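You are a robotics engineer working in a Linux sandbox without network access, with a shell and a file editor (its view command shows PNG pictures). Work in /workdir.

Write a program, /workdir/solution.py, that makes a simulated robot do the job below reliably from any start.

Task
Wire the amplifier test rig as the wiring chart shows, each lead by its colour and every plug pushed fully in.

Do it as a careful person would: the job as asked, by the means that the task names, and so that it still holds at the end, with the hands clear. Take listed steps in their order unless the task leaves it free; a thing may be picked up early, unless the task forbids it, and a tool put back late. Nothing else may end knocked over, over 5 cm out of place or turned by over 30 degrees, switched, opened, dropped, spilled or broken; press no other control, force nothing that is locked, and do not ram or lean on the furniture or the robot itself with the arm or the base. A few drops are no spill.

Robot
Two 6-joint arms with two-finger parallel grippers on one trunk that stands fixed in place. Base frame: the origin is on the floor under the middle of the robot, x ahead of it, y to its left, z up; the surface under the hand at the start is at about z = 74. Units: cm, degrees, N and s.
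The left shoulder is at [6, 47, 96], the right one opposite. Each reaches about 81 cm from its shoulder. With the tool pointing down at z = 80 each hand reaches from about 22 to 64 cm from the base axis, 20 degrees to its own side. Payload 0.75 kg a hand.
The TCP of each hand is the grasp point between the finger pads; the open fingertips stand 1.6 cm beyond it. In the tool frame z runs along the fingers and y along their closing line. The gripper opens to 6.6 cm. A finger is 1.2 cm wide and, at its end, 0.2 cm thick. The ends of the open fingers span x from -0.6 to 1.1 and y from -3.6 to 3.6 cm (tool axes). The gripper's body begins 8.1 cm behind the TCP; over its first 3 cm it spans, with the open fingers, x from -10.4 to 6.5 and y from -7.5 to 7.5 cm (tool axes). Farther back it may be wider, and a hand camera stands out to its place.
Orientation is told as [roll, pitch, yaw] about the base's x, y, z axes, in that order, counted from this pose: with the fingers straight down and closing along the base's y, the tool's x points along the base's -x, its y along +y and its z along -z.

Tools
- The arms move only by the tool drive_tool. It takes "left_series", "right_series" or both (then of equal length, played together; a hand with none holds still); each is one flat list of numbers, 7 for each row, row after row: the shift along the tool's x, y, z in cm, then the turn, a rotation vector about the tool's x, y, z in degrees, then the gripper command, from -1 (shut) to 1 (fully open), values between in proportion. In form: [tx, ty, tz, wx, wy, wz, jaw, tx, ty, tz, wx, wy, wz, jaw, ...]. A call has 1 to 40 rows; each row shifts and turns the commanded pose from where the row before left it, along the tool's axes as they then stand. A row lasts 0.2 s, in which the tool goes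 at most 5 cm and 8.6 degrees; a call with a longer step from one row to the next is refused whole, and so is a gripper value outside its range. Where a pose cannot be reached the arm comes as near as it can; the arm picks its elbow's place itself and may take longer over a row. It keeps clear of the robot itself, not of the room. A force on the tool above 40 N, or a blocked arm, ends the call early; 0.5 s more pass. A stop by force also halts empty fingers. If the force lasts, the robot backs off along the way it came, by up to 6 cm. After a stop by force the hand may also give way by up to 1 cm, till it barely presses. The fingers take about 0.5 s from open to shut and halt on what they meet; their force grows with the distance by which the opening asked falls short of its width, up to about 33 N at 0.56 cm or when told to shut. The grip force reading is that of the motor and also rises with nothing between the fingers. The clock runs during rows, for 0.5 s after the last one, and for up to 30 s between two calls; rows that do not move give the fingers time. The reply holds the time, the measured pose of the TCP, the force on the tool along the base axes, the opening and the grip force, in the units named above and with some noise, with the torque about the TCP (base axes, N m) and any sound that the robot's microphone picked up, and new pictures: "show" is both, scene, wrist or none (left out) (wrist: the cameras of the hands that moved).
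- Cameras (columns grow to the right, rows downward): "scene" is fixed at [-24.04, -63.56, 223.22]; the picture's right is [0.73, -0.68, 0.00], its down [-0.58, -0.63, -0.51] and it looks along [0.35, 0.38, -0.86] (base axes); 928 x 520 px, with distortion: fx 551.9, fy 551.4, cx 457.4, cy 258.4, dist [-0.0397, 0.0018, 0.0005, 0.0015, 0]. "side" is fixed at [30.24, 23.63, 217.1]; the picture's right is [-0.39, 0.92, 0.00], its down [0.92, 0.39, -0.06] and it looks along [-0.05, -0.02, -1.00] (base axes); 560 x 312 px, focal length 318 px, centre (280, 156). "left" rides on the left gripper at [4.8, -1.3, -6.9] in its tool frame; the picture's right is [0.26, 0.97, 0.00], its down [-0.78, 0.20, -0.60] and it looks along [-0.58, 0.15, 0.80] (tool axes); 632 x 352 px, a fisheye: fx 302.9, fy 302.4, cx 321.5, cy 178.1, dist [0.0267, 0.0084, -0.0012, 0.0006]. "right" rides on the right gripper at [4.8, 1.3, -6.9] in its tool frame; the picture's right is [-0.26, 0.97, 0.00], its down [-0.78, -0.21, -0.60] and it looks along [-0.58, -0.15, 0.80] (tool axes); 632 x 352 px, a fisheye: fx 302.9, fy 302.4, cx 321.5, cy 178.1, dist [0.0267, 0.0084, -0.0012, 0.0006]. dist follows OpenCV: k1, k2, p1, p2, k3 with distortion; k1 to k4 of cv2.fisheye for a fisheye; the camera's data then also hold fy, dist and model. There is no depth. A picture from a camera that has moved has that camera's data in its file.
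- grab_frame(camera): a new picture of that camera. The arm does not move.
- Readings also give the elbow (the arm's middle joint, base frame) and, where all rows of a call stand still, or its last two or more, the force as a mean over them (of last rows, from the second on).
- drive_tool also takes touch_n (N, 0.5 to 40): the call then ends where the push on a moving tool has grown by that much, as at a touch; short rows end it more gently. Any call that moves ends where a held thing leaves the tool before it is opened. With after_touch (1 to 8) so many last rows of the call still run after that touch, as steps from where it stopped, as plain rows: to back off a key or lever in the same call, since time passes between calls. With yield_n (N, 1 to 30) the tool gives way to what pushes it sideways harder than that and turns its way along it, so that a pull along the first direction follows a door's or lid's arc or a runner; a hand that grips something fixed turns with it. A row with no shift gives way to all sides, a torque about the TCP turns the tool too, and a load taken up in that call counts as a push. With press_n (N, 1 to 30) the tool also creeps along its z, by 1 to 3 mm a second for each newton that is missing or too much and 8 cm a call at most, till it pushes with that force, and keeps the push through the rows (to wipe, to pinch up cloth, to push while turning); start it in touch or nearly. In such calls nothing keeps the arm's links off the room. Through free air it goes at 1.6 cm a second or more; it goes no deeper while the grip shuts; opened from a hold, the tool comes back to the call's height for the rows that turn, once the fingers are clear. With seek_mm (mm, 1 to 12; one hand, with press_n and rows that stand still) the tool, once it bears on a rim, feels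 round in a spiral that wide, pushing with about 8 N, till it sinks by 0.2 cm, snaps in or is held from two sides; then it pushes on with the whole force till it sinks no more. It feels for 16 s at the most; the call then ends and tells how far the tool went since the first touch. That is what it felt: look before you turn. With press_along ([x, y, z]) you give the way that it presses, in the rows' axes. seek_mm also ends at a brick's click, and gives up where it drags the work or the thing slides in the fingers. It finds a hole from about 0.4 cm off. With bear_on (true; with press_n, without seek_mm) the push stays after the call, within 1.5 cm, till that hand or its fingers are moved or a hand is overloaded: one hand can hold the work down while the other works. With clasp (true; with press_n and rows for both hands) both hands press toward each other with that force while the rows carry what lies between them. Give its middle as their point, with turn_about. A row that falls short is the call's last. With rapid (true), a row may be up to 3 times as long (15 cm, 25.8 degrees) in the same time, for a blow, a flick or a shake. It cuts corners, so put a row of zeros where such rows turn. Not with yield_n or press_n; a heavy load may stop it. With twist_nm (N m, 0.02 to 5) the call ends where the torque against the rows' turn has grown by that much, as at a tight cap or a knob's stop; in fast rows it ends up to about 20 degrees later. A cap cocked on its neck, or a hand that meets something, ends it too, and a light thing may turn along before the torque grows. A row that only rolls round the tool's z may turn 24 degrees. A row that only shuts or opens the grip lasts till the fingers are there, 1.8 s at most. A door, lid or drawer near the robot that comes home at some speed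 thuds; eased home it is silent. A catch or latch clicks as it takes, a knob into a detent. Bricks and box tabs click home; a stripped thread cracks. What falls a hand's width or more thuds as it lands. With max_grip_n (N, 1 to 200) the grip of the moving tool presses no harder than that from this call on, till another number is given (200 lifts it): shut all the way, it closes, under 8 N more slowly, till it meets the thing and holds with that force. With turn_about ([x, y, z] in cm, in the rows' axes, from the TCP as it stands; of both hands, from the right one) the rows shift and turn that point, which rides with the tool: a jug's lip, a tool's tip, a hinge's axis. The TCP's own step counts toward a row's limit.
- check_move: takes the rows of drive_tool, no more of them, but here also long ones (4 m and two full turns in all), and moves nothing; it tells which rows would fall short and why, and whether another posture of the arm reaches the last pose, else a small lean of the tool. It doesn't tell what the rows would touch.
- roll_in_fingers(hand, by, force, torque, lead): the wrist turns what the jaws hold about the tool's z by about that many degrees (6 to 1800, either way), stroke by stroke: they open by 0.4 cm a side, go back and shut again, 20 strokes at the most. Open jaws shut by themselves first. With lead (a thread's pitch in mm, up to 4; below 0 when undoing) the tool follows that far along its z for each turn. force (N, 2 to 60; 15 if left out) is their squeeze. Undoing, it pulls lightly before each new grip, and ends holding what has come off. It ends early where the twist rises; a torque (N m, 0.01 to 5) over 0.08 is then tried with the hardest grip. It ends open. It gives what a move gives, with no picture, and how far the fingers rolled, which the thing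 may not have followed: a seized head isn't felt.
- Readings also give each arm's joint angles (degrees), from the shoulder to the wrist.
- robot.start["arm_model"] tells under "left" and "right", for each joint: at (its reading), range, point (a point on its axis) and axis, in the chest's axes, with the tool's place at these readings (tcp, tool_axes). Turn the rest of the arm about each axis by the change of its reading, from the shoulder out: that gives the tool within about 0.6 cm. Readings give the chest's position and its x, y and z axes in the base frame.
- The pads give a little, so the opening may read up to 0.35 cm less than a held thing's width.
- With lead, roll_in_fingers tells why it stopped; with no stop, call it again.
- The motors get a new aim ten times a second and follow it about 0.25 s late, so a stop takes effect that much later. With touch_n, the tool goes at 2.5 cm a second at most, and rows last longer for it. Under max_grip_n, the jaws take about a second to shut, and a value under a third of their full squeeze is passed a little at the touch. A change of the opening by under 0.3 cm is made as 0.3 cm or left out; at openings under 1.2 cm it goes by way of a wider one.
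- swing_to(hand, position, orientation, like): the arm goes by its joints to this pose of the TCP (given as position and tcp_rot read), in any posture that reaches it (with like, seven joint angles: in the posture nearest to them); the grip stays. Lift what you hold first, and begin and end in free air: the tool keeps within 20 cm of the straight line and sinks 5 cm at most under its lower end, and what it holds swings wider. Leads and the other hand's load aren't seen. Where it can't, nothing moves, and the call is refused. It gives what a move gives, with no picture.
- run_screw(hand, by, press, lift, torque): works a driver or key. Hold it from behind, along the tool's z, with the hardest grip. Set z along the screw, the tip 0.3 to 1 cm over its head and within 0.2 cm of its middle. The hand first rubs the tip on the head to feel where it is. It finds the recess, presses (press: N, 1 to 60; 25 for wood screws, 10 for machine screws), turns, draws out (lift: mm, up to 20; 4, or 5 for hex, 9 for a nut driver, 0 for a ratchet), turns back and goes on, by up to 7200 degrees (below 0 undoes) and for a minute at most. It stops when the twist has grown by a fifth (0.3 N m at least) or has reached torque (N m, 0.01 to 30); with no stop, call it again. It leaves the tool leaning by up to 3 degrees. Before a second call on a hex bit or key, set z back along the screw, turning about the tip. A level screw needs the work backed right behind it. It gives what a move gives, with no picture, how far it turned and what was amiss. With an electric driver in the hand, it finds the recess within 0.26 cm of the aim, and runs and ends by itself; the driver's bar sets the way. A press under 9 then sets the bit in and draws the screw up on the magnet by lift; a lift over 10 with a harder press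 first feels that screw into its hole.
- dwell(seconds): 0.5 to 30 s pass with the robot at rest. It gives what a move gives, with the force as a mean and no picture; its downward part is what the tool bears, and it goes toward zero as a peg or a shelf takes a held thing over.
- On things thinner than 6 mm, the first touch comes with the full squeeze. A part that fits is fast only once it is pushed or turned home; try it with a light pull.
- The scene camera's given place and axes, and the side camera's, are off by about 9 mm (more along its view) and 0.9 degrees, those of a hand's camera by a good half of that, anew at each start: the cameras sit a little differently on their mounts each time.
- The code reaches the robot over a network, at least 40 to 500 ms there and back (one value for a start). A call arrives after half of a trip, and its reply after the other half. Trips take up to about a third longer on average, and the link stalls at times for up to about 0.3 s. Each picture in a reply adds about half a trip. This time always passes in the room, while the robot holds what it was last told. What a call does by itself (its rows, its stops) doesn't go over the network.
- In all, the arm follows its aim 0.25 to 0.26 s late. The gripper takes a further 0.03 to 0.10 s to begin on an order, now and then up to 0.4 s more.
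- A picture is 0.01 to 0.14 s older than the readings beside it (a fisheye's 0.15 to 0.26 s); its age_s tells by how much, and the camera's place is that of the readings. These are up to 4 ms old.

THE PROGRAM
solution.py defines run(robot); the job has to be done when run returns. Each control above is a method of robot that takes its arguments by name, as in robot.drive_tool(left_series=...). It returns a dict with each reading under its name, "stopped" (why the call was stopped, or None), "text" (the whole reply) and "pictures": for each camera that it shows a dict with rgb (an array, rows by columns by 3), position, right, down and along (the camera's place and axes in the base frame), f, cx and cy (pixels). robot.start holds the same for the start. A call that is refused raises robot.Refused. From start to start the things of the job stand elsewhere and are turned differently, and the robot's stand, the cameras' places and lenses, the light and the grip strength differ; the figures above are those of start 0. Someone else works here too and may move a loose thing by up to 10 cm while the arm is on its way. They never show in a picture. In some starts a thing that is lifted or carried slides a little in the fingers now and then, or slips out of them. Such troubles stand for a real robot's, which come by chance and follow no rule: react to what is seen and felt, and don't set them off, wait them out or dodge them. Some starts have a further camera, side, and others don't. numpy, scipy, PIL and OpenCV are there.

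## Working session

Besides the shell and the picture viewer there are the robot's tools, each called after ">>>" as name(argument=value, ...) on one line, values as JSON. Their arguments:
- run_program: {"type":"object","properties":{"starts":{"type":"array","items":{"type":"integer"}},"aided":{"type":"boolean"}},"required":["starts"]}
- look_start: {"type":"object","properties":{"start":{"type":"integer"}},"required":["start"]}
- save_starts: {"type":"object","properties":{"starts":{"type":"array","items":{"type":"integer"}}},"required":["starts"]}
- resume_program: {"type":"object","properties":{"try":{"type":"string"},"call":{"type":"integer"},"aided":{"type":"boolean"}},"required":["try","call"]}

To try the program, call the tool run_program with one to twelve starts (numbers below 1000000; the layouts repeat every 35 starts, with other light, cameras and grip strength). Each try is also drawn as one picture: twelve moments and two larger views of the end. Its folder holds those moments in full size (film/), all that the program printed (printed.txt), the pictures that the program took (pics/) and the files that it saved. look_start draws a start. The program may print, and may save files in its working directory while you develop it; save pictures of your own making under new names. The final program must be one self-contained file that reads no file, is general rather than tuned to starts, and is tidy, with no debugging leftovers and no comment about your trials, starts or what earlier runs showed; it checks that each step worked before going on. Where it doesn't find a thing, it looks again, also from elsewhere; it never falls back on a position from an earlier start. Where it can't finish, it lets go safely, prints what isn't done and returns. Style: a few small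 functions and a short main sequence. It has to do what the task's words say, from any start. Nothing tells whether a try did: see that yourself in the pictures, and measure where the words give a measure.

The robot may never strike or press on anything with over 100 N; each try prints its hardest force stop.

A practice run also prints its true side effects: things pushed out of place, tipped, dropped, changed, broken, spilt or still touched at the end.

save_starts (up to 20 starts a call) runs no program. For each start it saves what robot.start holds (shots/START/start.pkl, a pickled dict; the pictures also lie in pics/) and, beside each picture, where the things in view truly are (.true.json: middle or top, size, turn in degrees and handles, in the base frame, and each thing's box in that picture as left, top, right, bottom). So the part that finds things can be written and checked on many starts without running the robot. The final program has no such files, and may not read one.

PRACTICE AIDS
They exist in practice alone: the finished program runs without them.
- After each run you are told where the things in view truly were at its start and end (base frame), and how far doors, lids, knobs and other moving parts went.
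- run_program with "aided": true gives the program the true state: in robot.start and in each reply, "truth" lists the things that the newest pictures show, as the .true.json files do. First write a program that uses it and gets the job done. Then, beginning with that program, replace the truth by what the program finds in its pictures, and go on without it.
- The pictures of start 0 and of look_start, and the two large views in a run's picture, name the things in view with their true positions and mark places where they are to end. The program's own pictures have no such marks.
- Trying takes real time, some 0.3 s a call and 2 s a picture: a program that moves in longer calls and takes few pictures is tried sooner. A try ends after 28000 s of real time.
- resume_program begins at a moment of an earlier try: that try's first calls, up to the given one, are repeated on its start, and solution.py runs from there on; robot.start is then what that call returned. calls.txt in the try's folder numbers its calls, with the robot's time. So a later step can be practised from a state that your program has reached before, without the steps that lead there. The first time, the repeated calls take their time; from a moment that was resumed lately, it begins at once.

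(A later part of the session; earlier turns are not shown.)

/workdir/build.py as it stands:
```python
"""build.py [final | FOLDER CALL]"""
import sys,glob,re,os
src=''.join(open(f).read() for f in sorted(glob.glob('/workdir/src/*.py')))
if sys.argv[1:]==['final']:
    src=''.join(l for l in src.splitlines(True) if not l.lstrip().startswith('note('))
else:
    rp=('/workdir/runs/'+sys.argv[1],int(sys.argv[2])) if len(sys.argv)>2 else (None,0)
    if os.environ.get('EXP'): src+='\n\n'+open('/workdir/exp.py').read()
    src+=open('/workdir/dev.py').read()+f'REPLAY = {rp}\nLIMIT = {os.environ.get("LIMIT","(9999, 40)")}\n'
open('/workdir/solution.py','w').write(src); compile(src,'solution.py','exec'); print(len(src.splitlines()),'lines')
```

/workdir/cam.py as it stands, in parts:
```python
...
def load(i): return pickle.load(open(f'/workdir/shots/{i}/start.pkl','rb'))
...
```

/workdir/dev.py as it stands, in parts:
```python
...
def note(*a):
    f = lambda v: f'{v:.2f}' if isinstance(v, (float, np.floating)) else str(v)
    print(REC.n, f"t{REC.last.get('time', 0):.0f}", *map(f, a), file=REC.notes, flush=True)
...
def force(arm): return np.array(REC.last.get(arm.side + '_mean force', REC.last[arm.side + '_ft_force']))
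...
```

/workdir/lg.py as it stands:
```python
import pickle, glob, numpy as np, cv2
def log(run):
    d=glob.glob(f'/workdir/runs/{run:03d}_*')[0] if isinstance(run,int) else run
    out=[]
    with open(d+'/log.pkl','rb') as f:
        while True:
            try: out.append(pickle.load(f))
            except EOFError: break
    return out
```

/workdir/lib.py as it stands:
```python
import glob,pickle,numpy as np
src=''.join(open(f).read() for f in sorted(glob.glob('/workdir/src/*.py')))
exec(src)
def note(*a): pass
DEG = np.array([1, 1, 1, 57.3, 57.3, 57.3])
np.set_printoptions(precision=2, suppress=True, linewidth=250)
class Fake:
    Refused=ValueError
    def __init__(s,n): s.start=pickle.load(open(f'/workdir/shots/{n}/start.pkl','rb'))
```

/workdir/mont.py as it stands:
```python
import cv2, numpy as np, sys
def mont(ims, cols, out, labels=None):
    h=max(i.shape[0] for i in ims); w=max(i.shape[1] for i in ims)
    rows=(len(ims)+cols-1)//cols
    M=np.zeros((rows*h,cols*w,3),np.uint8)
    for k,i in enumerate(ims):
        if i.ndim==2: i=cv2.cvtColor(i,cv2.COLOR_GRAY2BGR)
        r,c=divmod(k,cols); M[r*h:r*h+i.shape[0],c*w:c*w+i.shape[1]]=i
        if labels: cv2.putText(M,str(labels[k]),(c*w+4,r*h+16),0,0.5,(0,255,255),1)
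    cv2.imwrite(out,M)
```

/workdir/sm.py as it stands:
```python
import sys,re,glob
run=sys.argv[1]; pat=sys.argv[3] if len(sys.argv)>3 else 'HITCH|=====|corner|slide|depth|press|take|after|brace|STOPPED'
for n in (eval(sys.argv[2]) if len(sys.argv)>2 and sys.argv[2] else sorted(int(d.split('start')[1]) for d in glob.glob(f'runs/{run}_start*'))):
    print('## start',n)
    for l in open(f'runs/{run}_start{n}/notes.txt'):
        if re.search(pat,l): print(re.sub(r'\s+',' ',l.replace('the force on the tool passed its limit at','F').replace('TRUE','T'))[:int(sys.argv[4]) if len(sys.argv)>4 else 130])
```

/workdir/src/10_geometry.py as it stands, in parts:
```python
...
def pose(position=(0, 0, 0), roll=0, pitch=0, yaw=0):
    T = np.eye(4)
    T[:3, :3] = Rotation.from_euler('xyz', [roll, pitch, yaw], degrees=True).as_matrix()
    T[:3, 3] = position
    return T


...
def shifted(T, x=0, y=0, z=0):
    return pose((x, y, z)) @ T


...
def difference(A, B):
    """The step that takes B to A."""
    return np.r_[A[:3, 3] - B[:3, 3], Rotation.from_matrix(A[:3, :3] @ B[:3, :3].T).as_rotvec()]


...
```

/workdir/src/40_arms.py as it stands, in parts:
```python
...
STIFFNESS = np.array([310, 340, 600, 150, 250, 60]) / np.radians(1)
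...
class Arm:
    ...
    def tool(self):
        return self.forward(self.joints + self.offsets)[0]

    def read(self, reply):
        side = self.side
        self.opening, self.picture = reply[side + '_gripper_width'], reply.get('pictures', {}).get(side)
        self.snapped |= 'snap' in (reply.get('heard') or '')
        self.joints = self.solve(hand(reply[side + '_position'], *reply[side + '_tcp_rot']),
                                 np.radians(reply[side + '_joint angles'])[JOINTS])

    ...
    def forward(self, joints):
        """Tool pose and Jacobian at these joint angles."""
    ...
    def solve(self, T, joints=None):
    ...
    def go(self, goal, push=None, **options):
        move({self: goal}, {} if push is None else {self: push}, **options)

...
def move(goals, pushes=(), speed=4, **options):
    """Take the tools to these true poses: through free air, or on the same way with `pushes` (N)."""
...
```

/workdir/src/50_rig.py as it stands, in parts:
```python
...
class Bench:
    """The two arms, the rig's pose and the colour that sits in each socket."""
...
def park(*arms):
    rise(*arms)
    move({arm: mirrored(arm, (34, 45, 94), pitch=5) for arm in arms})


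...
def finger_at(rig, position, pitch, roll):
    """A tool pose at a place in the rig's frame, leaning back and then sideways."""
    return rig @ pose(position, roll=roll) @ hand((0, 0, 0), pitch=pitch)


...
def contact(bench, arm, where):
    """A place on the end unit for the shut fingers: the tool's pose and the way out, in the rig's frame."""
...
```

```bash
cd /workdir && cat > q1.py <<'E'
from lg import *
import sys
for run,n in (('032',0),('032',7),('032',33),('032',34),('026',7),('026',33),('026',34)):
    L=log(f'runs/{run}_start{n}')
    print('##',run,n)
    for i,(name,kw,r) in enumerate(L):
        if name!='drive_tool': continue
        for s in ('left','right'):
            if s+'_series' in kw and r[s+'_gripper_width']<.3 and abs(r[s+'_tcp_rot'][0])>18 and abs(r[s+'_tcp_rot'][1])<13 and r[s+'_position'][2]<83:
                rows=np.reshape(kw[s+'_series'],(-1,7))
                if abs(rows[:,1].sum())>2.2 and abs(rows[:,1].sum())>abs(rows[:,2].sum()):
                    p=L[i-1][2]
                    print(i,s,len(rows),'step',np.linalg.norm(rows[0,:3]).round(2),'from',np.round(p[s+'_position'],1),'to',np.round(r[s+'_position'],1),np.round(r[s+'_tcp_rot']),'F',np.round(r[s+'_ft_force']),(r['stopped'] or '')[:18])
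E
python q1.py
```

```text
## 032 0
36 right 8 step 1.25 from [ 40.9 -29.5  81.2] to [ 41.6 -28.3  80.6] [24. -6. -5.] F [ 8.  2. -3.] stopped in row 5 (
47 right 8 step 1.16 from [ 40.8 -28.6  80.7] to [ 42.4 -25.7  80.8] [24. -6. -5.] F [ 6.  3. -2.] stopped in row 8 (
58 right 6 step 1.1 from [ 42.  -26.   80.7] to [ 42.8 -24.1  80.4] [24. -5. -3.] F [ 7.  3. -1.] stopped in row 6 (
69 right 5 step 0.99 from [ 42.3 -24.4  80.7] to [ 42.6 -22.6  80.7] [25. -5. -2.] F [-10. -26.   4.] 
70 right 3 step 1.44 from [ 42.6 -22.6  80.7] to [ 42.3 -23.   80.4] [25. -4. -3.] F [ 9.  5. -6.] 
## 032 7
36 left 8 step 1.2 from [42.2 28.3 80.9] to [43.4 27.1 80.4] [-22.  -6.  -5.] F [ 6. -3. -2.] stopped in row 6 (
47 left 7 step 1.24 from [42.5 27.1 80.3] to [44.1 23.4 81.1] [-22.  -7.  -6.] F [-6. 34.  4.] 
48 left 4 step 1.01 from [44.1 23.4 81.1] to [43.3 22.6 80.9] [-23.  -7.  -7.] F [10.  0.  1.] 
57 left 4 step 1.12 from [43.4 22.9 80.7] to [43.5 21.7 80.8] [-23.  -7.  -8.] F [-11.  24.   1.] 
58 left 4 step 1.01 from [43.5 21.7 80.8] to [43.2 22.2 80.5] [-24.  -6.  -8.] F [ 9. -4.  0.] 
## 032 33
36 right 4 step 1.29 from [ 40.  -24.4  81. ] to [ 40.4 -22.8  80.6] [24. -6. -1.] F [-10. -26.   8.] 
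37 right 3 step 1.36 from [ 40.4 -22.8  80.6] to [ 40.  -23.   80.5] [24. -5. -2.] F [11.  6. -8.] 
## 032 34
37 right 12 step 1.26 from [ 39.7 -33.8  80.9] to [ 40.4 -32.3  80.6] [23. -7.  7.] F [ 5.  2. -1.] stopped in row 6 (
48 right 11 step 1.28 from [ 39.8 -32.5  80.5] to [ 40.6 -30.2  80.8] [23. -7.  7.] F [-1.  1.  1.] stopped in row 7 (
59 right 10 step 1.22 from [ 40.3 -30.4  80.8] to [ 41.7 -28.5  80.8] [22. -7.  8.] F [ 7.  3. -2.] stopped in row 7 (
## 026 7
20 left 10 step 0.91 from [42.1 28.1 81. ] to [42.6 21.8 80.9] [-23.  -7.  -7.] F [-8. 19.  3.] 
53 right 31 step 0.99 from [ 34.  -50.6  81.1] to [ 34.6 -22.7  82. ] [ 27.  -5. -10.] F [ -3. -20.   5.] 
54 right 3 step 1.41 from [ 34.6 -22.7  82. ] to [ 34.3 -23.4  81.2] [ 27.  -4. -10.] F [1. 1. 3.] 
## 026 33
## 026 34
21 right 15 step 0.98 from [ 40.4 -33.4  81.2] to [ 40.3 -21.3  80.7] [24. -7. 10.] F [ -8. -20.   4.] 
54 left 31 step 0.98 from [27.4 50.6 80.7] to [27.6 22.5 81.1] [-24.  -7.   0.] F [-6. 20.  3.] 
55 left 3 step 1.33 from [27.6 22.5 81.1] to [27.5 23.3 80.6] [-24.  -6.   0.] F [ 2. -3.  1.] 
```

View /workdir/runs/032_start0/film.png

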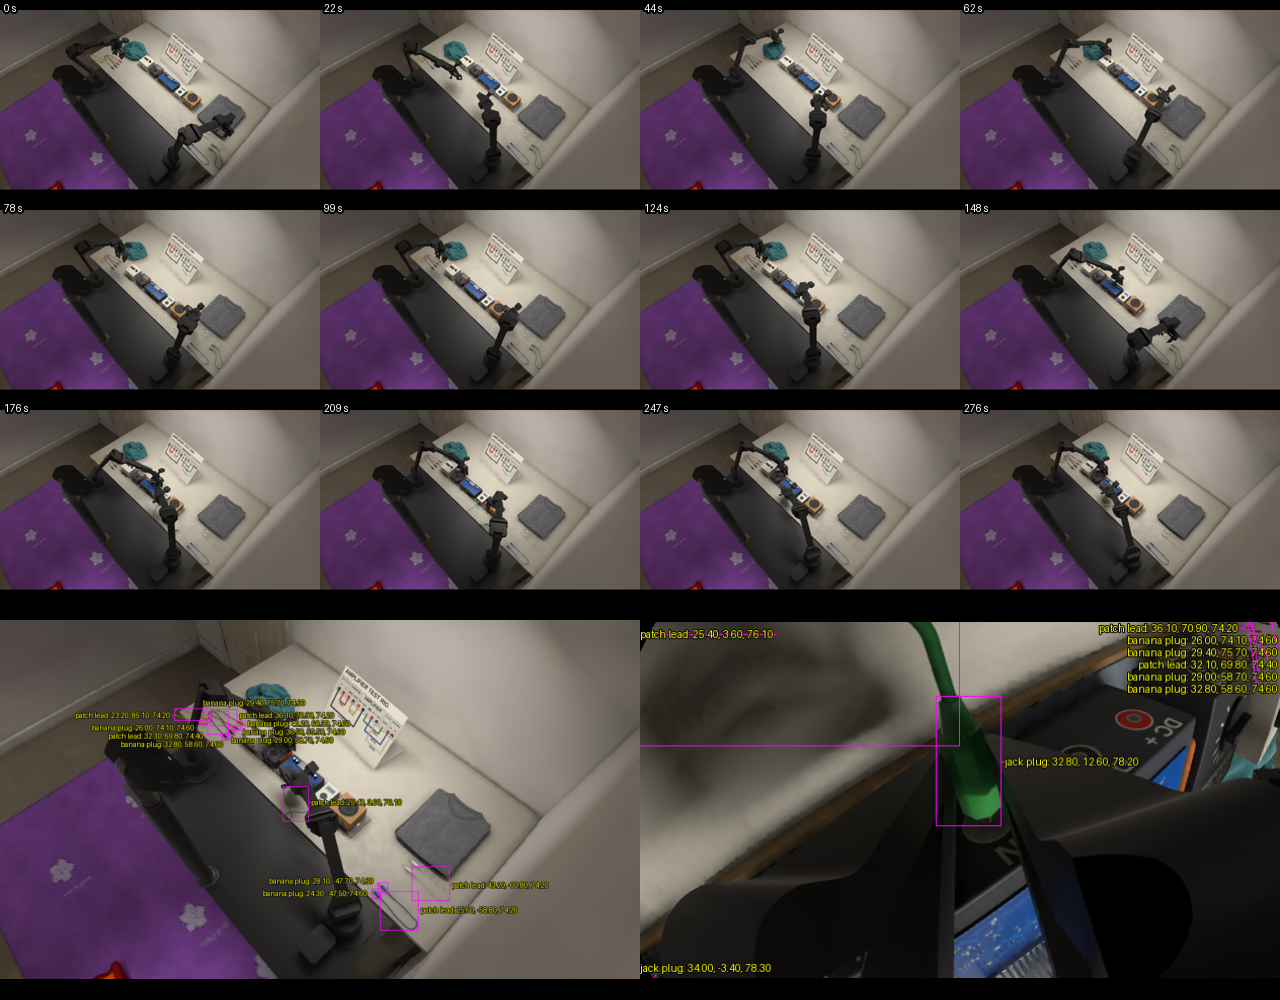

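```bash
cd /workdir && grep -E "^(4[4-9]|5[5-9]) " runs/032_start7/notes.txt | cut -c1-200; echo; grep -E "^(19|20|21|52|53|54) " runs/026_start7/notes.txt | cut -c1-200; grep -E "^(20|21|22) " runs/026_start34/notes.txt | cut -c1-200; cat runs/032_start7/printed.txt | tail -20 | cut -c1-300; grep -n "def shove" -A22 runs/026_start7/solution.py
```

```text
44 t90 move l [ 42.3  28.1  83.2 -25.1  -3.9  -4.6] err [-0.12  0.22 -0.36  0.06  0.64  0.32] w 0.00 F [ 4. -2.  5.] lag [-0.1  0.1 -0.1 -0.4  0.4  0.2]
45 t90 move l [ 42.2  27.9  80.5 -25.   -3.7  -4.9] err [-0.24  0.05 -0.46  0.13  0.8   0.03] w 0.00 F [ 5. -0.  4.] lag [-0.3  0.3 -0.2 -0.4  0.4  0.3]
46 t92 move l [ 42.1  26.9  80.6 -25.1  -4.   -4.6] err [-0.29 -0.09 -0.43  0.04  0.56  0.33] w 0.00 F [-5.  3. -4.] lag [ 0.   1.5  0.9 -0.  -0.1 -0.2]
47 t94 move l [ 43.7  23.2  81.3 -23.7  -5.6  -3.6] err [ 1.38  2.35  0.25  1.33 -1.13  1.51] w 0.00 F [-6. 34.  4.] lag [-4.4  1.   1.3 -3.3 -0.2  0.1]
48 t96 move l [ 42.9  22.4  81.1 -24.7  -5.4  -4.9] err [ 0.43  0.29  0.15  0.31 -0.88  0.11] w 0.00 F [10.  0.  1.] lag [-0.7  0.9 -0.6 -0.7 -0.3  0.4]
49 t97 move l [ 42.4  21.9  86.5 -24.2  -3.9  -5.3] err [ 0.02  0.09 -0.49  0.9   0.58 -0.34] w 0.00 F [-0.  1. -8.] lag [-0.2  2.3  0.4 -0.5  0.1  0.4]
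55 t106 move l [ 42.9  23.7  80.8 -25.1  -3.8  -5.8] err [-0.19 -0.05 -0.2   0.11  0.76  0.06] w 0.00 F [4. 0. 5.] lag [-0.2 -0.  -0.4 -0.6  0.7  0.8]
56 t108 move l [ 42.9  22.7  81.  -25.4  -4.6  -5.5] err [ 0.   -0.15 -0.03 -0.36 -0.06  0.34] w 0.00 F [-3.  3.  0.] lag [-0.2  1.1  0.7  0.2 -0.  -0.6]
57 t109 move l [ 43.1  21.5  81.1 -24.4  -4.9  -6.1] err [ 0.22  0.84  0.06  0.64 -0.41 -0.19] w 0.00 F [-11.  24.   1.] lag [-2.5  0.8  1.3 -1.6 -0.1 -0.9]
58 t110 move l [ 42.8  22.1  80.7 -25.3  -4.4  -5.7] err [-0.22  0.1  -0.29 -0.21  0.15  0.15] w 0.00 F [ 9. -4.  0.] lag [ 0.1  1.3  0.2  0.4 -0.3 -0.6]
59 t112 move l [ 42.7  22.   86.  -24.3  -3.2  -6.1] err [-0.31  0.27 -0.96  0.95  1.23 -0.14] w 0.00 F [-3.  2. -9.] lag [-0.2  2.1  0.9 -0.1 -0.1 -0.3]

19 t52 move l [ 41.7  27.8  81.2 -25.3  -5.   -4.4] err [ 0.04 -0.23  0.23 -0.3  -0.49 -0.12] w 0.00 F [-8.  3.  3.] lag [ 0.  -0.7  0.7  1.   0.1 -0.7]
20 t54 move l [ 42.2  21.7  81.1 -24.1  -5.3  -4.6] err [ 0.5   0.72  0.12  0.88 -0.8  -0.29] w 0.00 F [-8. 19.  3.] lag [-2.1 -0.8  0.7 -1.5 -0.  -0.4]
21 t56 move l [ 41.8  22.1  81.  -25.6  -4.4  -4. ] err [-0.01 -0.12 -0.02 -0.47  0.18  0.27] w 0.00 F [12. -7. -8.] lag [ 0.1  1.2 -0.4  0.4  0.3 -0.1]
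52 t106 move r [ 32.7 -49.8  80.7  25.3  -4.4  -3.5] err [-0.11  0.26 -0.27  0.26  0.08  0.11] w 0.00 F [ 7. -6. -4.] lag [ 0.   1.5  0.1  0.2 -0.1 -0.1]
53 t113 move r [ 33.2 -22.4  81.6  24.9  -5.6  -3.4] err [ 0.36 -0.5   0.58 -0.26 -1.06  0.24] w 0.00 F [ -3. -20.   5.] lag [-1.7  0.5  0.7 -2.1 -0.2  0.6]
54 t114 move r [ 32.9 -23.2  80.8  24.8  -4.3  -3.9] err [ 0.11  0.04 -0.2  -0.31  0.24 -0.26] w 0.00 F [1. 1. 3.] lag [ 0.2  0.2 -0.5 -1.2  0.   1.3]
20 t54 move r [ 40.3 -33.3  81.3  25.3  -4.3   4.8] err [ 0.15  0.09  0.26  0.17  0.23 -0.92] w 0.00 F [-11.  -2.   4.] lag [-0.3 -0.7  0.4 -1.2 -0.1  1. ]
21 t58 move r [ 40.2 -21.3  80.8  24.4  -4.7   6.2] err [ 0.08 -0.54 -0.22 -0.61 -0.23  0.33] w 0.00 F [ -8. -20.   4.] lag [-2.2 -0.5  1.  -2.6 -0.4  0.6]
22 t59 move r [ 40.2 -22.1  81.1  25.   -4.7   5.7] err [-0.03 -0.15  0.1  -0.11 -0.15 -0.11] w 0.00 F [12.  7. -7.] lag [ 0.2  1.5 -0.3 -1.6 -0.4  1.1]
calls 107 sim 180.2 real 803
722:def shove(bench, arms, where, goal):
723-    """Slide the rig to the goal with fingers at the back, front or side of these arms' end units."""
724-    def poses(rig, gap, up=0):
725-        return {arm: rig @ pose(gap * out + (0, 0, up)) @ touch for arm, (touch, out) in contacts.items()}
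726-
727-    contacts, start = {arm: contact(bench, arm, where) for arm in arms}, bench.rig
728-    rise(*bench.arms)
729-    for arm in arms:
730-        arm.jaws = 0
731-    for gap, up in ((-1 if where == 'back' else 1.3, 6), (1.3, 2.6), (1.3, 0)):
732-        move(poses(start, gap, up))
733-    move(poses(start, .4), speed=.5)
734-    bench.rig = goal
735-    move(poses(goal, 0), {arm: -11 / len(arms) * goal[:3, :3] @ out for arm, (_, out) in contacts.items()}, speed=1)
736-    move(poses(goal, 1.3), speed=1.5)
737-    move(poses(goal, 1, 6))
738-
739-
740-def slide_rig(bench, goal):
741-    """Bring the rig to the goal: first nearer, then sideways, then away, looking after each shove."""
742-    for _ in range(12):
743-        ends, wanted, y = ends_of(bench.rig), ends_of(goal), bench.rig[1, 3]
744-        aside = goal[1, 3] - y
```

```bash
cd /workdir && cat > exp.py <<'E'
_shove = shove
def shove(bench, arms, where, goal):
    if where != 'side': return _shove(bench, arms, where, goal)
    def poses(rig, gap, up=0):
        return {arm: rig @ pose(gap * out + (0, 0, up)) @ touch for arm, (touch, out) in contacts.items()}
    park(*bench.arms)
    contacts, start = {arm: contact(bench, arm, where) for arm in arms}, bench.rig
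    for arm in arms:
        arm.jaws = 0
    for gap, up in ((-1 if where == 'back' else 1.3, 6), (1.3, 2.6), (1.3, 0)):
        move(poses(start, gap, up))
    move(poses(start, .4), speed=.5)
    arm = arms[0]; way = -arm.sign; T0 = poses(start, 0)[arm]; d = 0
    def step(label, dd, dz, speed, dx=0):
        nonlocal d
        d += dd
        try: arm.go(shifted(T0, x=dx, y=way * d, z=dz), push=(0, 11 * way, 0), speed=speed)
        except Hitch:
            note('X stop', label); d = way * (arm.tool[1, 3] - T0[1, 3]) - 1
        J = arm.forward(arm.joints)[1]
        w = np.linalg.solve(J.T, (arm.joints - arm.command) * STIFFNESS)
        note('X', label, d, 'at', arm.tool[:3, 3] - T0[:3, 3], 'F', force(arm).round(), 'spring', w[:3].round())
    for k in range(5): step('slow', .6, 0, .3)
    step('slow3', 3, 0, .3)
    step('up', 1, .8, .3)
    step('up', 3, .8, 1.01)
    step('up', 3, .8, 1.51)
    step('level', 1, 0, .3)
    step('level', 3, 0, 1.01)
    step('down', 1, -.6, .3)
    step('down', 2, -.6, .3)
    raise SystemExit
E
EXP=1 LIMIT="(400,10)" python build.py 032_start34 36; sed -n 33,40p runs/032_start34/calls.txt | cut -c1-150
```

```text
1175 lines
33 75.8 s drive_tool
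34 76.9 s drive_tool
35 77.9 s drive_tool
36 79.2 s drive_tool
37 81.0 s drive_tool
38 82.2 s drive_tool
39 83.1 s swing_to
40 84.0 s swing_to
```

>>> resume_program(try="032_start34", call=36, aided=true)

```text
start 34: the program ran to its end; ended at 111 s after 13 calls; force stops 2, the hardest at 40 N; side effects: rig was pushed out of place; picture: runs/033_start34/film.png
truly, at the start (base frame, cm): patch lead middle [37.9, 65.3, 74.4]; banana plug middle [32.3, 55.6, 74.6], turned 158.0 degrees; banana plug middle [35.8, 54.2, 74.6], turned 158.0 degrees; patch lead middle [24.0, 82.4, 74.2]; banana plug middle [21.8, 71.2, 74.6], turned 179.0 degrees; banana plug middle [25.6, 71.2, 74.6], turned 179.0 degrees; patch lead middle [32.4, 78.4, 74.2]; banana plug middle [33.5, 67.1, 74.6], turned -165.0 degrees; banana plug middle [37.2, 68.1, 74.6], turned -165.0 degrees; patch lead middle [16.8, -73.7, 74.2]; jack plug middle [15.1, -62.5, 74.6], turned -10.0 degrees; jack plug middle [18.8, -63.1, 74.6], turned -10.0 degrees; patch lead middle [26.9, -66.8, 74.2]; banana plug middle [22.8, -56.1, 74.6], turned 11.0 degrees; banana plug middle [26.6, -55.4, 74.6], turned 11.0 degrees; patch lead middle [37.2, -70.5, 74.2]
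truly, at the end (base frame, cm): patch lead middle [38.2, 66.1, 74.4]; banana plug middle [32.4, 55.8, 74.6], turned 155.0 degrees; banana plug middle [35.6, 56.1, 74.6], turned 146.0 degrees; patch lead middle [24.0, 82.4, 74.2]; banana plug middle [21.8, 71.2, 74.6], turned 179.0 degrees; banana plug middle [25.6, 71.2, 74.6], turned 179.0 degrees; patch lead middle [32.4, 78.4, 74.2]; banana plug middle [33.5, 67.1, 74.6], turned -165.0 degrees; banana plug middle [37.2, 68.1, 74.6], turned -165.0 degrees; patch lead middle [16.8, -73.7, 74.2]; patch lead middle [26.9, -66.8, 74.2]; banana plug middle [26.6, -55.4, 74.6], turned 11.0 degrees; patch lead middle [37.2, -70.5, 74.2]; teal t-shirt middle [49.3, 54.9, 77.0], its own corners (two of the hem, then the upper outer ends) [[43.5, 50.3, 74.2], [47.3, 61.7, 74.1], [41.1, 54.4, 74.4], [53.3, 48.0, 74.3]], the middle of its top edge [44.5, 45.1, 75.1], 15% lying open; amplifier test rig middle [33.7, 15.5, 78.7], turned -82.0 degrees; wiring chart middle [69.1, 2.0, 87.3], turned -86.0 degrees
calls 49 sim 110.9 real 190
```

```bash
cd /workdir && python sm.py 033 "[34]" " X |REPLAY" 170; grep -E "^(3[7-9]|4[0-9]) .*move" runs/033_start34/notes.txt | cut -c1-170
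```

```text
## start 34
37 t92 X slow 0.60 at [-0.1 0.08 -0.06] F [ -5. -19. 9.] spring [ -3. -22. 12.] 
38 t93 X slow 1.20 at [-0.05 0.08 -0.11] F [ -6. -28. 11.] spring [ -7. -32. 14.] 
39 t94 X slow 1.80 at [-0. 0.51 -0.24] F [ -7. -26. 6.] spring [-13. -33. 10.] 
40 t96 X slow 2.40 at [-0.04 1.24 -0.35] F [ -9. -25. 2.] spring [-12. -29. 9.] 
41 t97 X slow 3.00 at [-0.05 1.98 -0.38] F [ -9. -24. 2.] spring [ -6. -26. 9.] 
42 t100 X slow3 6.00 at [-0.17 4.96 -0.43] F [-10. -25. 4.] spring [ -8. -26. 12.] 
43 t102 X up 7.00 at [-0.25 5.83 -0.18] F [ -6. -22. 0.] spring [ -8. -26. 1.] 
44 t103 X up 10.00 at [-0.1 8.45 -0.09] F [ -4. -20. -9.] spring [ -6. -29. 8.] 
45 t104 X stop up 
45 t104 X up 8.76 at [ 0.46 9.76 -0.19] F [ 6. 4. -2.] spring [-0. 0. -0.] 
46 t106 X level 9.76 at [-0.05 9.78 -0.36] F [14. -3. -5.] spring [ 3. -15. -4.] 
47 t108 X level 12.76 at [-0.02 11.08 -0.53] F [ -6. -26. 0.] spring [-23. -47. 5.] 
48 t110 X down 13.76 at [-0.02 12.49 -0.61] F [ -9. -28. 8.] spring [-24. -45. 11.] 
49 t111 X stop down 
49 t111 X down 11.66 at [ 0.03 12.66 -0.7 ] F [ 2. 1. -1.] spring [-0. 0. -0.] 
37 t92 move r [ 39.4 -33.1  80.9  24.8  -4.7   5.7] err [-0.1  -0.52 -0.06 -0.29 -0.21  0.46] w 0.00 F [ -5. -19.   9.] lag [-2.1 -0.6  0.2 -2.5 -0.4 -0.4]
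38 t93 move r [ 39.5 -33.   80.9  24.6  -4.6   5.2] err [-0.05 -1.12 -0.11 -0.51 -0.13 -0.07] w 0.00 F [ -6. -28.  11.] lag [-3.  -0.7  0.5 -2.8 -0.3 -0.5]
39 t94 move r [ 39.5 -32.6  80.8  24.3  -4.8   5. ] err [-0.   -1.29 -0.24 -0.79 -0.36 -0.3 ] w 0.00 F [ -7. -26.   6.] lag [-3.1 -0.7  0.7 -2.8 -0.9 -0.6]
40 t96 move r [ 39.5 -31.9  80.7  24.2  -4.7   5.1] err [-0.04 -1.16 -0.35 -0.91 -0.27 -0.21] w 0.00 F [ -9. -25.   2.] lag [-2.8 -0.5  0.7 -2.9 -1.  -0.3]
41 t97 move r [ 39.5 -31.2  80.6  24.2  -4.5   5.1] err [-0.05 -1.02 -0.38 -0.85 -0.04 -0.19] w 0.00 F [ -9. -24.   2.] lag [-2.6 -0.4  0.5 -2.9 -0.8 -0.1]
42 t100 move r [ 39.3 -28.2  80.6  24.2  -4.2   5.1] err [-0.17 -1.04 -0.43 -0.93  0.29 -0.18] w 0.00 F [-10. -25.   4.] lag [-2.6 -0.4  0.8 -3.  -0.5  0.2]
43 t102 move r [ 39.3 -27.3  80.8  23.9  -3.7   5. ] err [-0.25 -1.17 -0.98 -1.2   0.68 -0.29] w 0.00 F [ -6. -22.   0.] lag [-2.6  0.4  0.9 -2.8 -0.9 -0.1]
44 t103 move r [ 39.4 -24.7  80.9  23.5  -3.8   5.2] err [-0.1  -1.55 -0.89 -1.62  0.55 -0.12] w 0.00 F [ -4. -20.  -9.] lag [-3.   0.1  1.  -3.7 -0.4  0.2]
45 t104 HITCH the arm was stopped @ shove>step>go>move>drive
46 t106 move r [ 39.5 -23.4  80.6  25.6  -4.2   4.9] err [-0.05  0.02 -0.36  0.53  0.36 -0.21] w 0.00 F [14. -3. -5.] lag [-1.7  0.3  0.2 -0.5 -0.4 -0.9]
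47 t108 move r [ 39.5 -22.1  80.5  24.5  -4.1   4.9] err [-0.02 -1.68 -0.53 -0.62  0.42 -0.32] w 0.00 F [ -6. -26.   0.] lag [-3.5 -0.5  1.6 -1.9 -0.1 -1.6]
48 t110 move r [ 39.5 -20.6  80.4  25.   -4.3   5. ] err [-0.02 -1.27 -0.01 -0.09  0.21 -0.17] w 0.00 F [ -9. -28.   8.] lag [-3.1 -1.1  1.5 -1.5  0.2 -1.4]
49 t111 HITCH the arm was stopped @ shove>step>go>move>drive
```

```bash
cd /workdir && python sm.py 032 "[0,7,33]" " press | brace |depth|after" 150; cat > q2.py <<'E'
exec(open('lib.py').read())
b=Bench(Fake(0)); r=b.arms[1]
print('limits',np.degrees(r.limits).round())
for pitch,roll in ((-12,30),(-20,35),(-25,40),(-30,45)):
    print('pitch',pitch,'roll',roll)
    for x in (44,48,52,56,60,64):
        out=[]
        for y in (-15,-10,-5,0,5,10,15):
            T=finger_at(np.eye(4),(x,y,79.6),pitch,roll); j=r.solve(T)
            ok=norm(difference(T,r.forward(j)[0]))<.05
            out.append(f'{np.degrees(j[2]):4.0f}/{np.degrees(j[4]):3.0f}' if ok else '    -   ')
        print(x,*out)
E
python q2.py
```

```text
## start 0
36 t83 STOPPED stopped in row 5 (right hand): F 40 N (the readings are from after the stop); the commanded pose is now the me 
47 t101 STOPPED stopped in row 8 (right hand): F 40 N (the readings are from after the stop); the commanded pose is now the me 
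58 t119 STOPPED stopped in row 6 (right hand): F 40 N (the readings are from after the stop); the commanded pose is now the me 
79 t152 brace -8.20 [ 0.25 0.51 -0.55] [21. -9. -8.] 
98 t187 depth OUT 0 0 -3.35 False 
99 t189 press 12 False -0.41 F [-24. -18. 6.] [15. -6. -9.] 
100 t190 press 19 True -0.01 F [-20. -3. 5.] [ 16. -6. -10.] 
104 t197 after OUT [34.58 13.41 74. ] 1.25 T d[0.35 0.22 0.06] yaw2 tilt89 
112 t208 brace 11.71 [-0.06 0.14 -0.14] [20. -4. -9.] 
132 t241 depth IN 0 0 -4.20 False 
137 t253 depth IN 0 0.40 -4.29 False 
142 t264 depth IN 0 -0.40 -4.23 False 
147 t274 depth IN 0.40 0 -3.53 False 
148 t276 STOPPED stopped in row 3 (right hand): F 40 N (the readings are from after the stop); the commanded pose is now the me 
## start 7
36 t77 STOPPED stopped in row 6 (left hand): F 40 N (the readings are from after the stop); the commanded pose is now the mea 
67 t124 brace 5.71 [ 0.53 -0.46 -0.39] [ 28. 10. -10.] 
91 t156 depth COM 0 0 -3.39 False 
92 t158 press 12 False -0.55 F [-25. 22. 2.] [ 17. 4. -10.] 
93 t159 press 19 False -0.25 F [-26. 19. 1.] [17. 4. -9.] 
94 t160 press 26 True -0.03 F [-28. 14. 1.] [ 19. 4. -10.] 
98 t166 after COM [ 32.01 -13.59 74. ] -8.14 T d[0.76 0.32 0.06] yaw-1 tilt90 
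## start 33
46 t98 brace -8.20 [ 0.37 0.11 -0.24] [ 28. -18. -10.] 
65 t132 depth OUT 0 0 -3.45 False 
66 t134 press 12 False -0.49 F [-23. -19. 3.] [13. -8. -9.] 
67 t135 press 19 True -0.17 F [-23. -12. 2.] [ 13. -8. -10.] 
71 t141 after OUT [34.48 13.57 74. ] -0.19 T d[-0.42 0.15 0.06] yaw1 tilt90 
79 t153 brace 11.71 [ 0.08 0.04 -0.08] [18. -4. -8.] 
100 t186 STOPPED stopped in row 11 (right hand): F 40 N (the readings are from after the stop); the commanded pose is now the m 
119 t221 brace 11.71 [ 0.04 0.28 -0.15] [18. -3. -9.] 
limits [[-175.  175.]
 [-104.   70.]
 [   2.  178.]
 [-175.  175.]
 [-105.  126.]
 [-175.  175.]]
pitch -12 roll 30
44  107/ 22  100/ 22   90/ 24   79/ 28   65/ 33   44/ 43     -   
48   98/ 27   91/ 27   81/ 29   69/ 33   52/ 40   15/ 58     -   
52   88/ 32   80/ 33   70/ 35   56/ 40   33/ 50     -        -   
56   77/ 38   68/ 39   56/ 43   37/ 50     -        -        -   
60   63/ 44   52/ 47   34/ 54     -        -        -        -   
64   43/ 54   21/ 62     -        -        -        -        -   
pitch -20 roll 35
44  114/ 15  107/ 11   98/ 10   87/ 12   74/ 18   57/ 26   27/ 41
48  106/ 17   98/ 15   89/ 15   78/ 18   64/ 23   44/ 33     -   
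52   96/ 20   89/ 19   80/ 20   68/ 24   51/ 30    9/ 51     -   
56   86/ 25   78/ 25   68/ 26   54/ 31   31/ 41     -        -   
60   74/ 30   65/ 31   53/ 34   33/ 42     -        -        -   
64   59/ 37   48/ 39   27/ 47     -        -        -        -   
pitch -25 roll 40
44  118/ 19  111/ 13  102/  8   92/  3   80/  7   64/ 15   42/ 27
48  110/ 18  103/ 13   94/  9   84/  7   71/ 12   54/ 20   11/ 42
52  101/ 18   94/ 14   85/ 12   74/ 13   60/ 18   38/ 28     -   
56   91/ 20   84/ 17   75/ 17   62/ 19   45/ 26     -        -   
60   80/ 23   72/ 22   62/ 23   46/ 27     -        -        -   
64   67/ 28   57/ 28   44/ 32     -        -        -        -   
pitch -30 roll 45
44  122/ 27  114/ 22  106/-16   96/-10   84/ -5   69/  7   49/ 17
48  114/ 24  107/ 19   98/ 13   88/ -7   76/  1   60/  9   35/ 23
52  105/ 22   98/ 17   90/ 11   79/  6   66/  6   47/ 15     -   
56   96/ 21   89/ 16   80/ 11   68/  9   53/ 13   24/ 27     -   
60   85/ 21   78/ 17   68/ 14   55/ 16   33/ 24     -        -   
64   73/ 23   64/ 20   53/ 20   34/ 26     -        -        -   
```

```bash
cd /workdir && python sm.py 032 "[0,7,33]" "=====|close|take|lifted|after" 170; cat > q3.py <<'E'
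from lg import *; from mont import *
ims=[];lab=[]
for n,a,b in ((0,100,116),(7,95,108),(33,68,125)):
    L=log(f'runs/032_start{n}')
    for i in range(a,min(b,len(L))):
        for s,p in L[i][2].get('pictures',{}).items():
            if L[i][2][s+'_position'][2]>92 and len(ims)<4 and not any(l.startswith(f'{n}:') for l in lab[-1:] if n!=33):
                ims.append(np.clip((p['rgb'][::-1,::-1,::-1]/255.)**.7*255,0,255).astype(np.uint8)); lab.append(f'{n}:{i} {s} {np.round(L[i][2][s+"_position"])}')
mont(ims,2,'v/a.png',lab)
E
python q3.py
```

```text
## start 0
36 t83 STOPPED stopped in row 5 (right hand): F 40 N (the readings are from after the stop); the commanded pose is now the me 
47 t101 STOPPED stopped in row 8 (right hand): F 40 N (the readings are from after the stop); the commanded pose is now the me 
58 t119 STOPPED stopped in row 6 (right hand): F 40 N (the readings are from after the stop); the commanded pose is now the me 
80 t153 ===== green OUT [ 35.44 -62.42 74.55] 96.71 T d[-0.28 -0.43 0.05] yaw1 tilt90 
83 t159 close green (0, -15, 0) [ 35.53 -62.22 74.55] 96.94 moved [0.09 0.2 0. 0. 0. 0.23] T d[-0.46 -0.33 0.05] yaw1 tilt90 
88 t167 take 1.02 table 73.99 held-plug [ 0.29 0.04 -0.01 0. 0. -0. ] T d[-0.51 -0.43 0.06] yaw0 tilt90 
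89 t168 lifted 1.02 T d[-0.46 -0.44 0.03] yaw-0 tilt91 
104 t197 after OUT [34.58 13.41 74. ] 1.25 T d[0.35 0.22 0.06] yaw2 tilt89 
113 t210 ===== green IN [ 23.99 -21.68 74.55] -34.99 T d[0.15 0.45 0.05] yaw1 tilt90 
117 t214 close green (0, -8, 0) [ 23.94 -21.82 74.55] -35.10 moved [-0.05 -0.14 0. 0. 0. -0.12] T d[0.11 0.6 0.05] yaw1 tilt90 
122 t221 take 1.02 table 73.92 held-plug [-0.08 -0.11 -0.08 0. 0. 0.13] T d[0.14 0.51 0.13] yaw-0 tilt90 
123 t222 lifted 1.02 T d[0.17 0.57 0.05] yaw0 tilt90 
148 t276 STOPPED stopped in row 3 (right hand): F 40 N (the readings are from after the stop); the commanded pose is now the me 
## start 7
36 t77 STOPPED stopped in row 6 (left hand): F 40 N (the readings are from after the stop); the commanded pose is now the mea 
68 t126 ===== yellow COM [22.83 61.88 74.55] -64.44 T d[-0.14 0.41 0.05] yaw0 tilt90 
76 t131 close yellow (0, -8, -10) [22.72 61.83 74.55] -64.31 moved [-0.12 -0.05 0. 0. 0. 0.14] T d[-0.13 0.54 0.05] yaw0 tilt90 
81 t137 take 1.05 table 74.07 held-plug [ 0.13 0.06 0.07 -4.35 9. 0.19] T d[-0.18 0.52 0.07] yaw0 tilt90 
82 t139 lifted 1.05 T d[-0.17 0.51 0.06] yaw1 tilt90 
98 t166 after COM [ 32.01 -13.59 74. ] -8.14 T d[0.76 0.32 0.06] yaw-1 tilt90 
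## start 33
47 t99 ===== green OUT [ 28.19 -47.81 74.55] 89.38 T d[ 0.06 -0.19 0.05] yaw1 tilt90 
50 t105 close green (0, -15, 0) [ 28.17 -47.84 74.55] 88.98 moved [-0.02 -0.03 0. 0. 0. -0.4 ] T d[ 0.09 -0.2 0.05] yaw1 tilt90 
55 t112 take 1.04 table 74.01 held-plug [-0.16 0. 0.01 0. 0. -0.03] T d[ 0.09 -0.06 0.04] yaw0 tilt90 
56 t114 lifted 1.04 T d[ 0.07 -0.15 0.02] yaw1 tilt90 
71 t141 after OUT [34.48 13.57 74. ] -0.19 T d[-0.42 0.15 0.06] yaw1 tilt90 
80 t154 ===== green IN [ 24.53 -20.6 74.55] -52.16 T d[-0.13 -0.04 0.05] yaw-1 tilt89 
85 t159 close green (0, -2, 0) [ 24.53 -20.63 74.55] -51.64 moved [-0. -0.04 0. 0. 0. 0.52] T d[-0.16 -0.03 0.05] yaw-1 tilt89 
90 t166 take 1.04 table 73.98 held-plug [-0.1 -0.08 -0.02 0. 0. -0.14] T d[-0.22 0.02 0.07] yaw-0 tilt89 
91 t168 lifted 1.04 T d[-0.2 0.02 0.05] yaw-0 tilt89 
100 t186 STOPPED stopped in row 11 (right hand): F 40 N (the readings are from after the stop); the commanded pose is now the m 
120 t222 ===== green IN [ 21.5 -15.61 74.55] 6.21 T d[-0.14 0.03 0.05] yaw2 tilt90 
155 t222 HITCH a place is out of reach @ connect>fetch>look_closely>choose_grip>first_lean 
156 t230 ===== green IN [ 21.54 -15.66 74.55] 7.46 T d[-0.17 0.05 0.05] yaw1 tilt90 
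191 t230 HITCH a place is out of reach @ connect>fetch>look_closely>choose_grip>first_lean 
193 t242 ===== green IN [ 21.52 -15.64 74.55] 9.58 T d[-0.15 -0.03 0.05] yaw-2 tilt90 
229 t242 HITCH a place is out of reach @ connect>fetch>look_closely>choose_grip>first_lean 
229 t242 ===== green IN [ 21.51 -15.7 74.55] 3.61 T d[-0.14 0.2 0.05] yaw4 tilt90 
263 t242 HITCH a place is out of reach @ connect>fetch>look_closely>choose_grip>first_lean 
265 t261 ===== green IN [ 21.54 -15.71 74.55] 8.18 T d[-0.16 0.09 0.05] yaw-0 tilt90 
300 t261 HITCH a place is out of reach @ connect>fetch>look_closely>choose_grip>first_lean 
```

View /workdir/v/a.png

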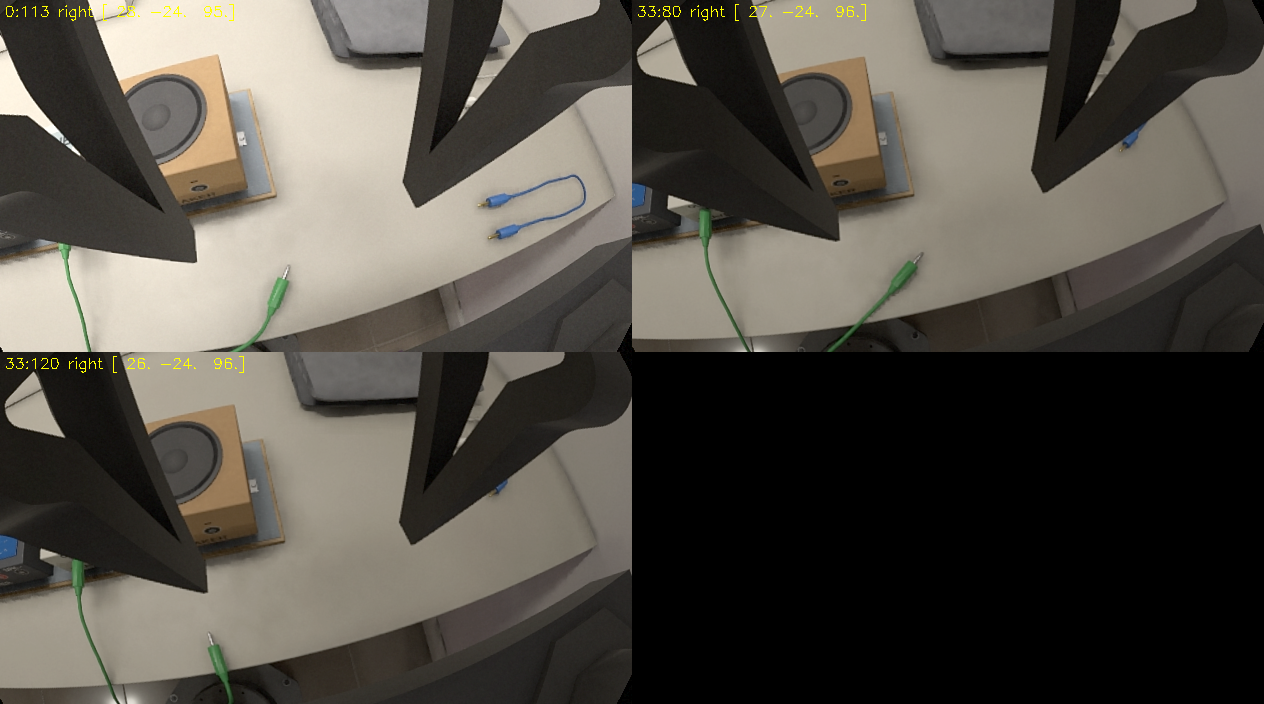

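```bash
cd /workdir
python - <<'E'
import json,glob
for n in range(35):
    got={}
    for f in glob.glob(f'shots/{n}/pics/*.true.json'):
        d=json.load(open(f)); 
        for t in (d if isinstance(d,list) else d.get('things',d)):
            if isinstance(t,dict) and 'plug' not in t['name'] and 'lead' not in t['name']: got[t['name']]=t
    if n==0: print(got, [type(d)])
E
grep -h "calib" runs/0[23]*/notes.txt | wc -l; for d in runs/0[23]*; do l=$(grep calib $d/notes.txt 2>/dev/null| tail -1 | cut -c1-50); echo "${d##*start} $l"; done | sort -n -u -k1,1; ls *.pkl; head -20 c3.py
```

```text
{} [<class 'dict'>]
444
0 7 t28 calib [50.94  7.05 73.99] -0.41 [ 0.81  0.32
7 
9 7 t32 calib [46.25  2.01 73.98] -0.40 [-0.81 -0.07
13 7 t32 calib [50.98 -2.88 74.  ] 0.15 [-0.07  0.19 
20 7 t32 calib [51.16 -2.75 74.01] 0.15 [ 0.25  0.05 
28 7 t29 calib [46.34 -2.3  74.  ] 0.37 [ 1.26  0.67 
33 7 t30 calib [51.63 11.95 74.  ] -0.54 [ 1.51  0.36
34 8 t32 calib [41.12  2.22 73.99] 0.06 [-0.41 -0.17 
a1.pkl
a2.pkl
a5.pkl
b3.pkl
b6.pkl
ba.pkl
c1.pkl
c3.pkl
cal.pkl
cal2.pkl
mounts.pkl
import pickle,time,sys
exec(''.join(open('src/'+f).read() for f in('10_geometry.py','20_edges.py','30_plugs.py')))
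from mont import mont
np.set_printoptions(precision=2,suppress=True,linewidth=200)
D=pickle.load(open('c1.pkl','rb')); out=[]; t0=time.time(); n=0
for (s,side,k),d in D.items():
    if k in(8,9,10,11,1,7):
        v=View(d['pic'],d['w']); v.cover_fingers(d['mount']); v.camera=d['camera']
        for c in (('black','red','yellow') if side=='left' else ('green','blue','white')):
            CUES=[]; find_plugs(v,c,(32,60 if side=='left' else -58),24); n+=1; got=[]
            for q in sorted(CUES,key=lambda q:-q[0]):
                T=q[-1]; ctr=placed(T,(1.75,0,0))
                if any(norm(ctr-g)<1.5 for g in got): continue
                got.append(ctr)
                tr=[t for t in d['truth'] if norm(np.subtract(t['centre'],ctr))<1.8]
                P=grid(np.arange(-40,40)/20,np.arange(-45,115)/20,[0])[:,:,0][...,[1,0,2]]; a=sample(v.lens['rgb'],v.pixels(placed(inv(v.camera)@T,P)))[...,::-1].copy()
                e=None if not tr else np.r_[placed(inv(T),tr[0]['centre'])[:2]-(1.75,0),(tr[0]['yaw']+90-heading(T)+180)%360-180]
                out.append((c,s,k,q,e,a))
print((time.time()-t0)/n); pickle.dump(out,open('c3.pkl','wb'))
for c in LOOKS:
```

```bash
cd /workdir && cp -r src src_old4 && grep -l -i "shirt" runs/0*/printed.txt | head; cat > q2.py <<'E'
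exec(open('lib.py').read())
b=Bench(Fake(0)); r=b.arms[1]
for pitch,roll in ((-15,20),(-15,30),(-15,40),(-15,50),(-2,30),(-2,45),(-22,40)):
    print('pitch',pitch,'roll',roll)
    for x in (36,40):
        out=[]
        for y in (-10,-5,0,5,8,11):
            T=finger_at(np.eye(4),(x-2,y,78.4),pitch,roll); j=r.solve(T)
            ok=norm(difference(T,r.forward(j)[0]))<.05
            out.append(f'{np.degrees(j[2]):4.0f}/{np.degrees(j[3]):3.0f}/{np.degrees(j[4]):3.0f}' if ok else '    -   ')
        print(x,*out)
E
python q2.py; grep -E "^(12[4-9]|13[0-2]) " runs/032_start0/notes.txt | cut -c1-190
```

```text
pitch -15 roll 20
36  113/ -2/ 14  103/ -6/ 20   91/ -8/ 26   77/ -9/ 33   67/ -9/ 38   55/ -8/ 45
40  107/  5/ 17   97/ -1/ 23   85/ -4/ 29   70/ -5/ 36   59/ -6/ 42   45/ -6/ 49
pitch -15 roll 30
36  119/ 79/  7  110/ 33/  7   99/  9/ 12   86/  0/ 18   77/ -2/ 22   67/ -3/ 28
40  113/ 60/ 10  103/ 34/ 11   92/ 16/ 15   79/  6/ 21   70/  3/ 26   59/  1/ 32
pitch -15 roll 40
36  124/131/ 18  115/128/ 13  105/112/  8   93/ 58/  6   85/ 28/  8   76/ 13/ 12
40  117/114/ 18  108/106/ 14   98/ 85/ 10   87/ 49/ 10   79/ 31/ 13   69/ 19/ 17
pitch -15 roll 50
36  127/140/ 33  118/143/ 27  109/143/ 21   98/140/ 15   91/134/ 11   83/117/  8
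40  120/129/ 31  112/130/ 26  103/128/ 21   92/120/ 15   84/108/ 12   76/ 87/ 10
pitch -2 roll 30
36  112/ 54/ 24  103/ 45/ 25   92/ 36/ 27   80/ 28/ 31   70/ 24/ 35   60/ 20/ 39
40  105/ 48/ 29   96/ 41/ 29   85/ 34/ 32   71/ 27/ 36   61/ 23/ 40   49/ 20/ 46
pitch -2 roll 45
36  119/ 97/ 32  111/ 94/ 28  101/ 87/ 25   90/ 76/ 23   82/ 67/ 23   74/ 58/ 24
40  111/ 87/ 33  103/ 84/ 31   94/ 77/ 28   82/ 67/ 27   74/ 60/ 28   65/ 52/ 29
pitch -22 roll 40
36  126/-15/-19  117/ -7/-14  107/  9/ -8   95/-109/  4   87/-56/  6   78/-36/ 10
40  120/149/ 17  111/154/ 11  101/-24/ -5   89/-14/  2   81/-16/  6   72/-15/ 11
124 t224 move r [ 24.3 -22.9  83.5  -1.9  -7.6 -34.8] err [-0.31 -0.08 -0.5  -0.51  0.65 -0.01] w 1.02 F [ -0.  -1. -10.] lag [ 0.1  1.8  0.8 -0.1 -0.5  0.3]
125 t225 move r [ 30.2 -18.7  85.5  -0.1   0.3 -17.5] err [-0.12 -0.07 -0.04 -0.01  0.29 -0.13] w 1.02 F [-9. -8.  0.] lag [ 0.2 -0.1  0.7 -0.2 -0.2  0.2]
126 t228 move r [29.8  7.8 84.7 -1.3 -4.7  1.8] err [ 0.06 -0.31 -0.81 -1.28  0.22  0.45] w 1.02 F [-10. -26.  -2.] lag [-0.3  0.7  0.   0.2  0.4 -0.1]
127 t230 move r [27.6 10.9 81.9 28.  -5.8 -2.4] err [-0.26 -0.54 -2.32 -2.03  1.23  0.13] w 1.02 F [ 9. 19. -5.] lag [-0.4  3.1 -0.1  0.3  0.5 -0.3]
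127 t230 rigfit (1.5, 1.5, 0) 206.92 0.41 [-0.38  0.07 -0.28 -0.39 -0.03  0.03]
128 t232 move r [28.4 11.2 77.9 28.6 -7.4 -2. ] err [ 0.06 -0.4  -1.04 -1.14 -0.34  0.52] w 1.02 F [ -6. -15.   4.] lag [ 0.1  0.5  0.8 -0.2  0.2 -0. ]
129 t234 move r [29.5 11.4 78.7 29.6 -6.6 -2.8] err [ 0.05 -0.17 -0.22 -0.09  0.41 -0.08] w 1.02 F [ -7. -15.   2.] lag [ 0.   0.5  0.8  0.2 -0.3 -0.3]
130 t236 move r [30.  11.3 78.  28.8 -6.7 -2.7] err [-0.09 -0.28 -0.93 -0.9   0.37 -0.07] w 1.02 F [ -8. -18.   3.] lag [ 0.1  0.4  0.8 -0.1 -0.2  0.5]
131 t238 move r [30.5 11.5 78.5 29.4 -6.8 -2.6] err [-0.08 -0.12 -0.5  -0.31  0.24  0.1 ] w 1.02 F [ -6. -10.  -1.] lag [ 0.   1.5  0.7 -0.2  0.1  0.1]
131 t238 before [-4.99 -0.13 -0.49] TRUE d[0.31 0.35 0.19] yaw1 tilt90
132 t241 move r [31.4 11.7 79.1 29.7 -6.4 -2.6] err [-0.7   0.01  0.17  0.01  0.63  0.12] w 1.02 F [-22. -23.  -0.] lag [2.2 1.1 1.7 0.9 0.5 0.2]
132 t241 rigfit (1.5, 1.5, 0) 155.72 0.36 [ 0.04  0.05 -0.26 -0.28  0.01 -0.  ]
132 t241 depth IN 0 0 -4.20 False
132 t241 rigfit (1.5, 1.5, 0) 155.87 0.36 [ 0.   -0.01 -0.26 -0.28  0.01  0.  ]
132 t241 rigfit (1.5, 1.5, 0) 155.83 0.36 [-0.   -0.01 -0.26 -0.28  0.01 -0.  ]
```

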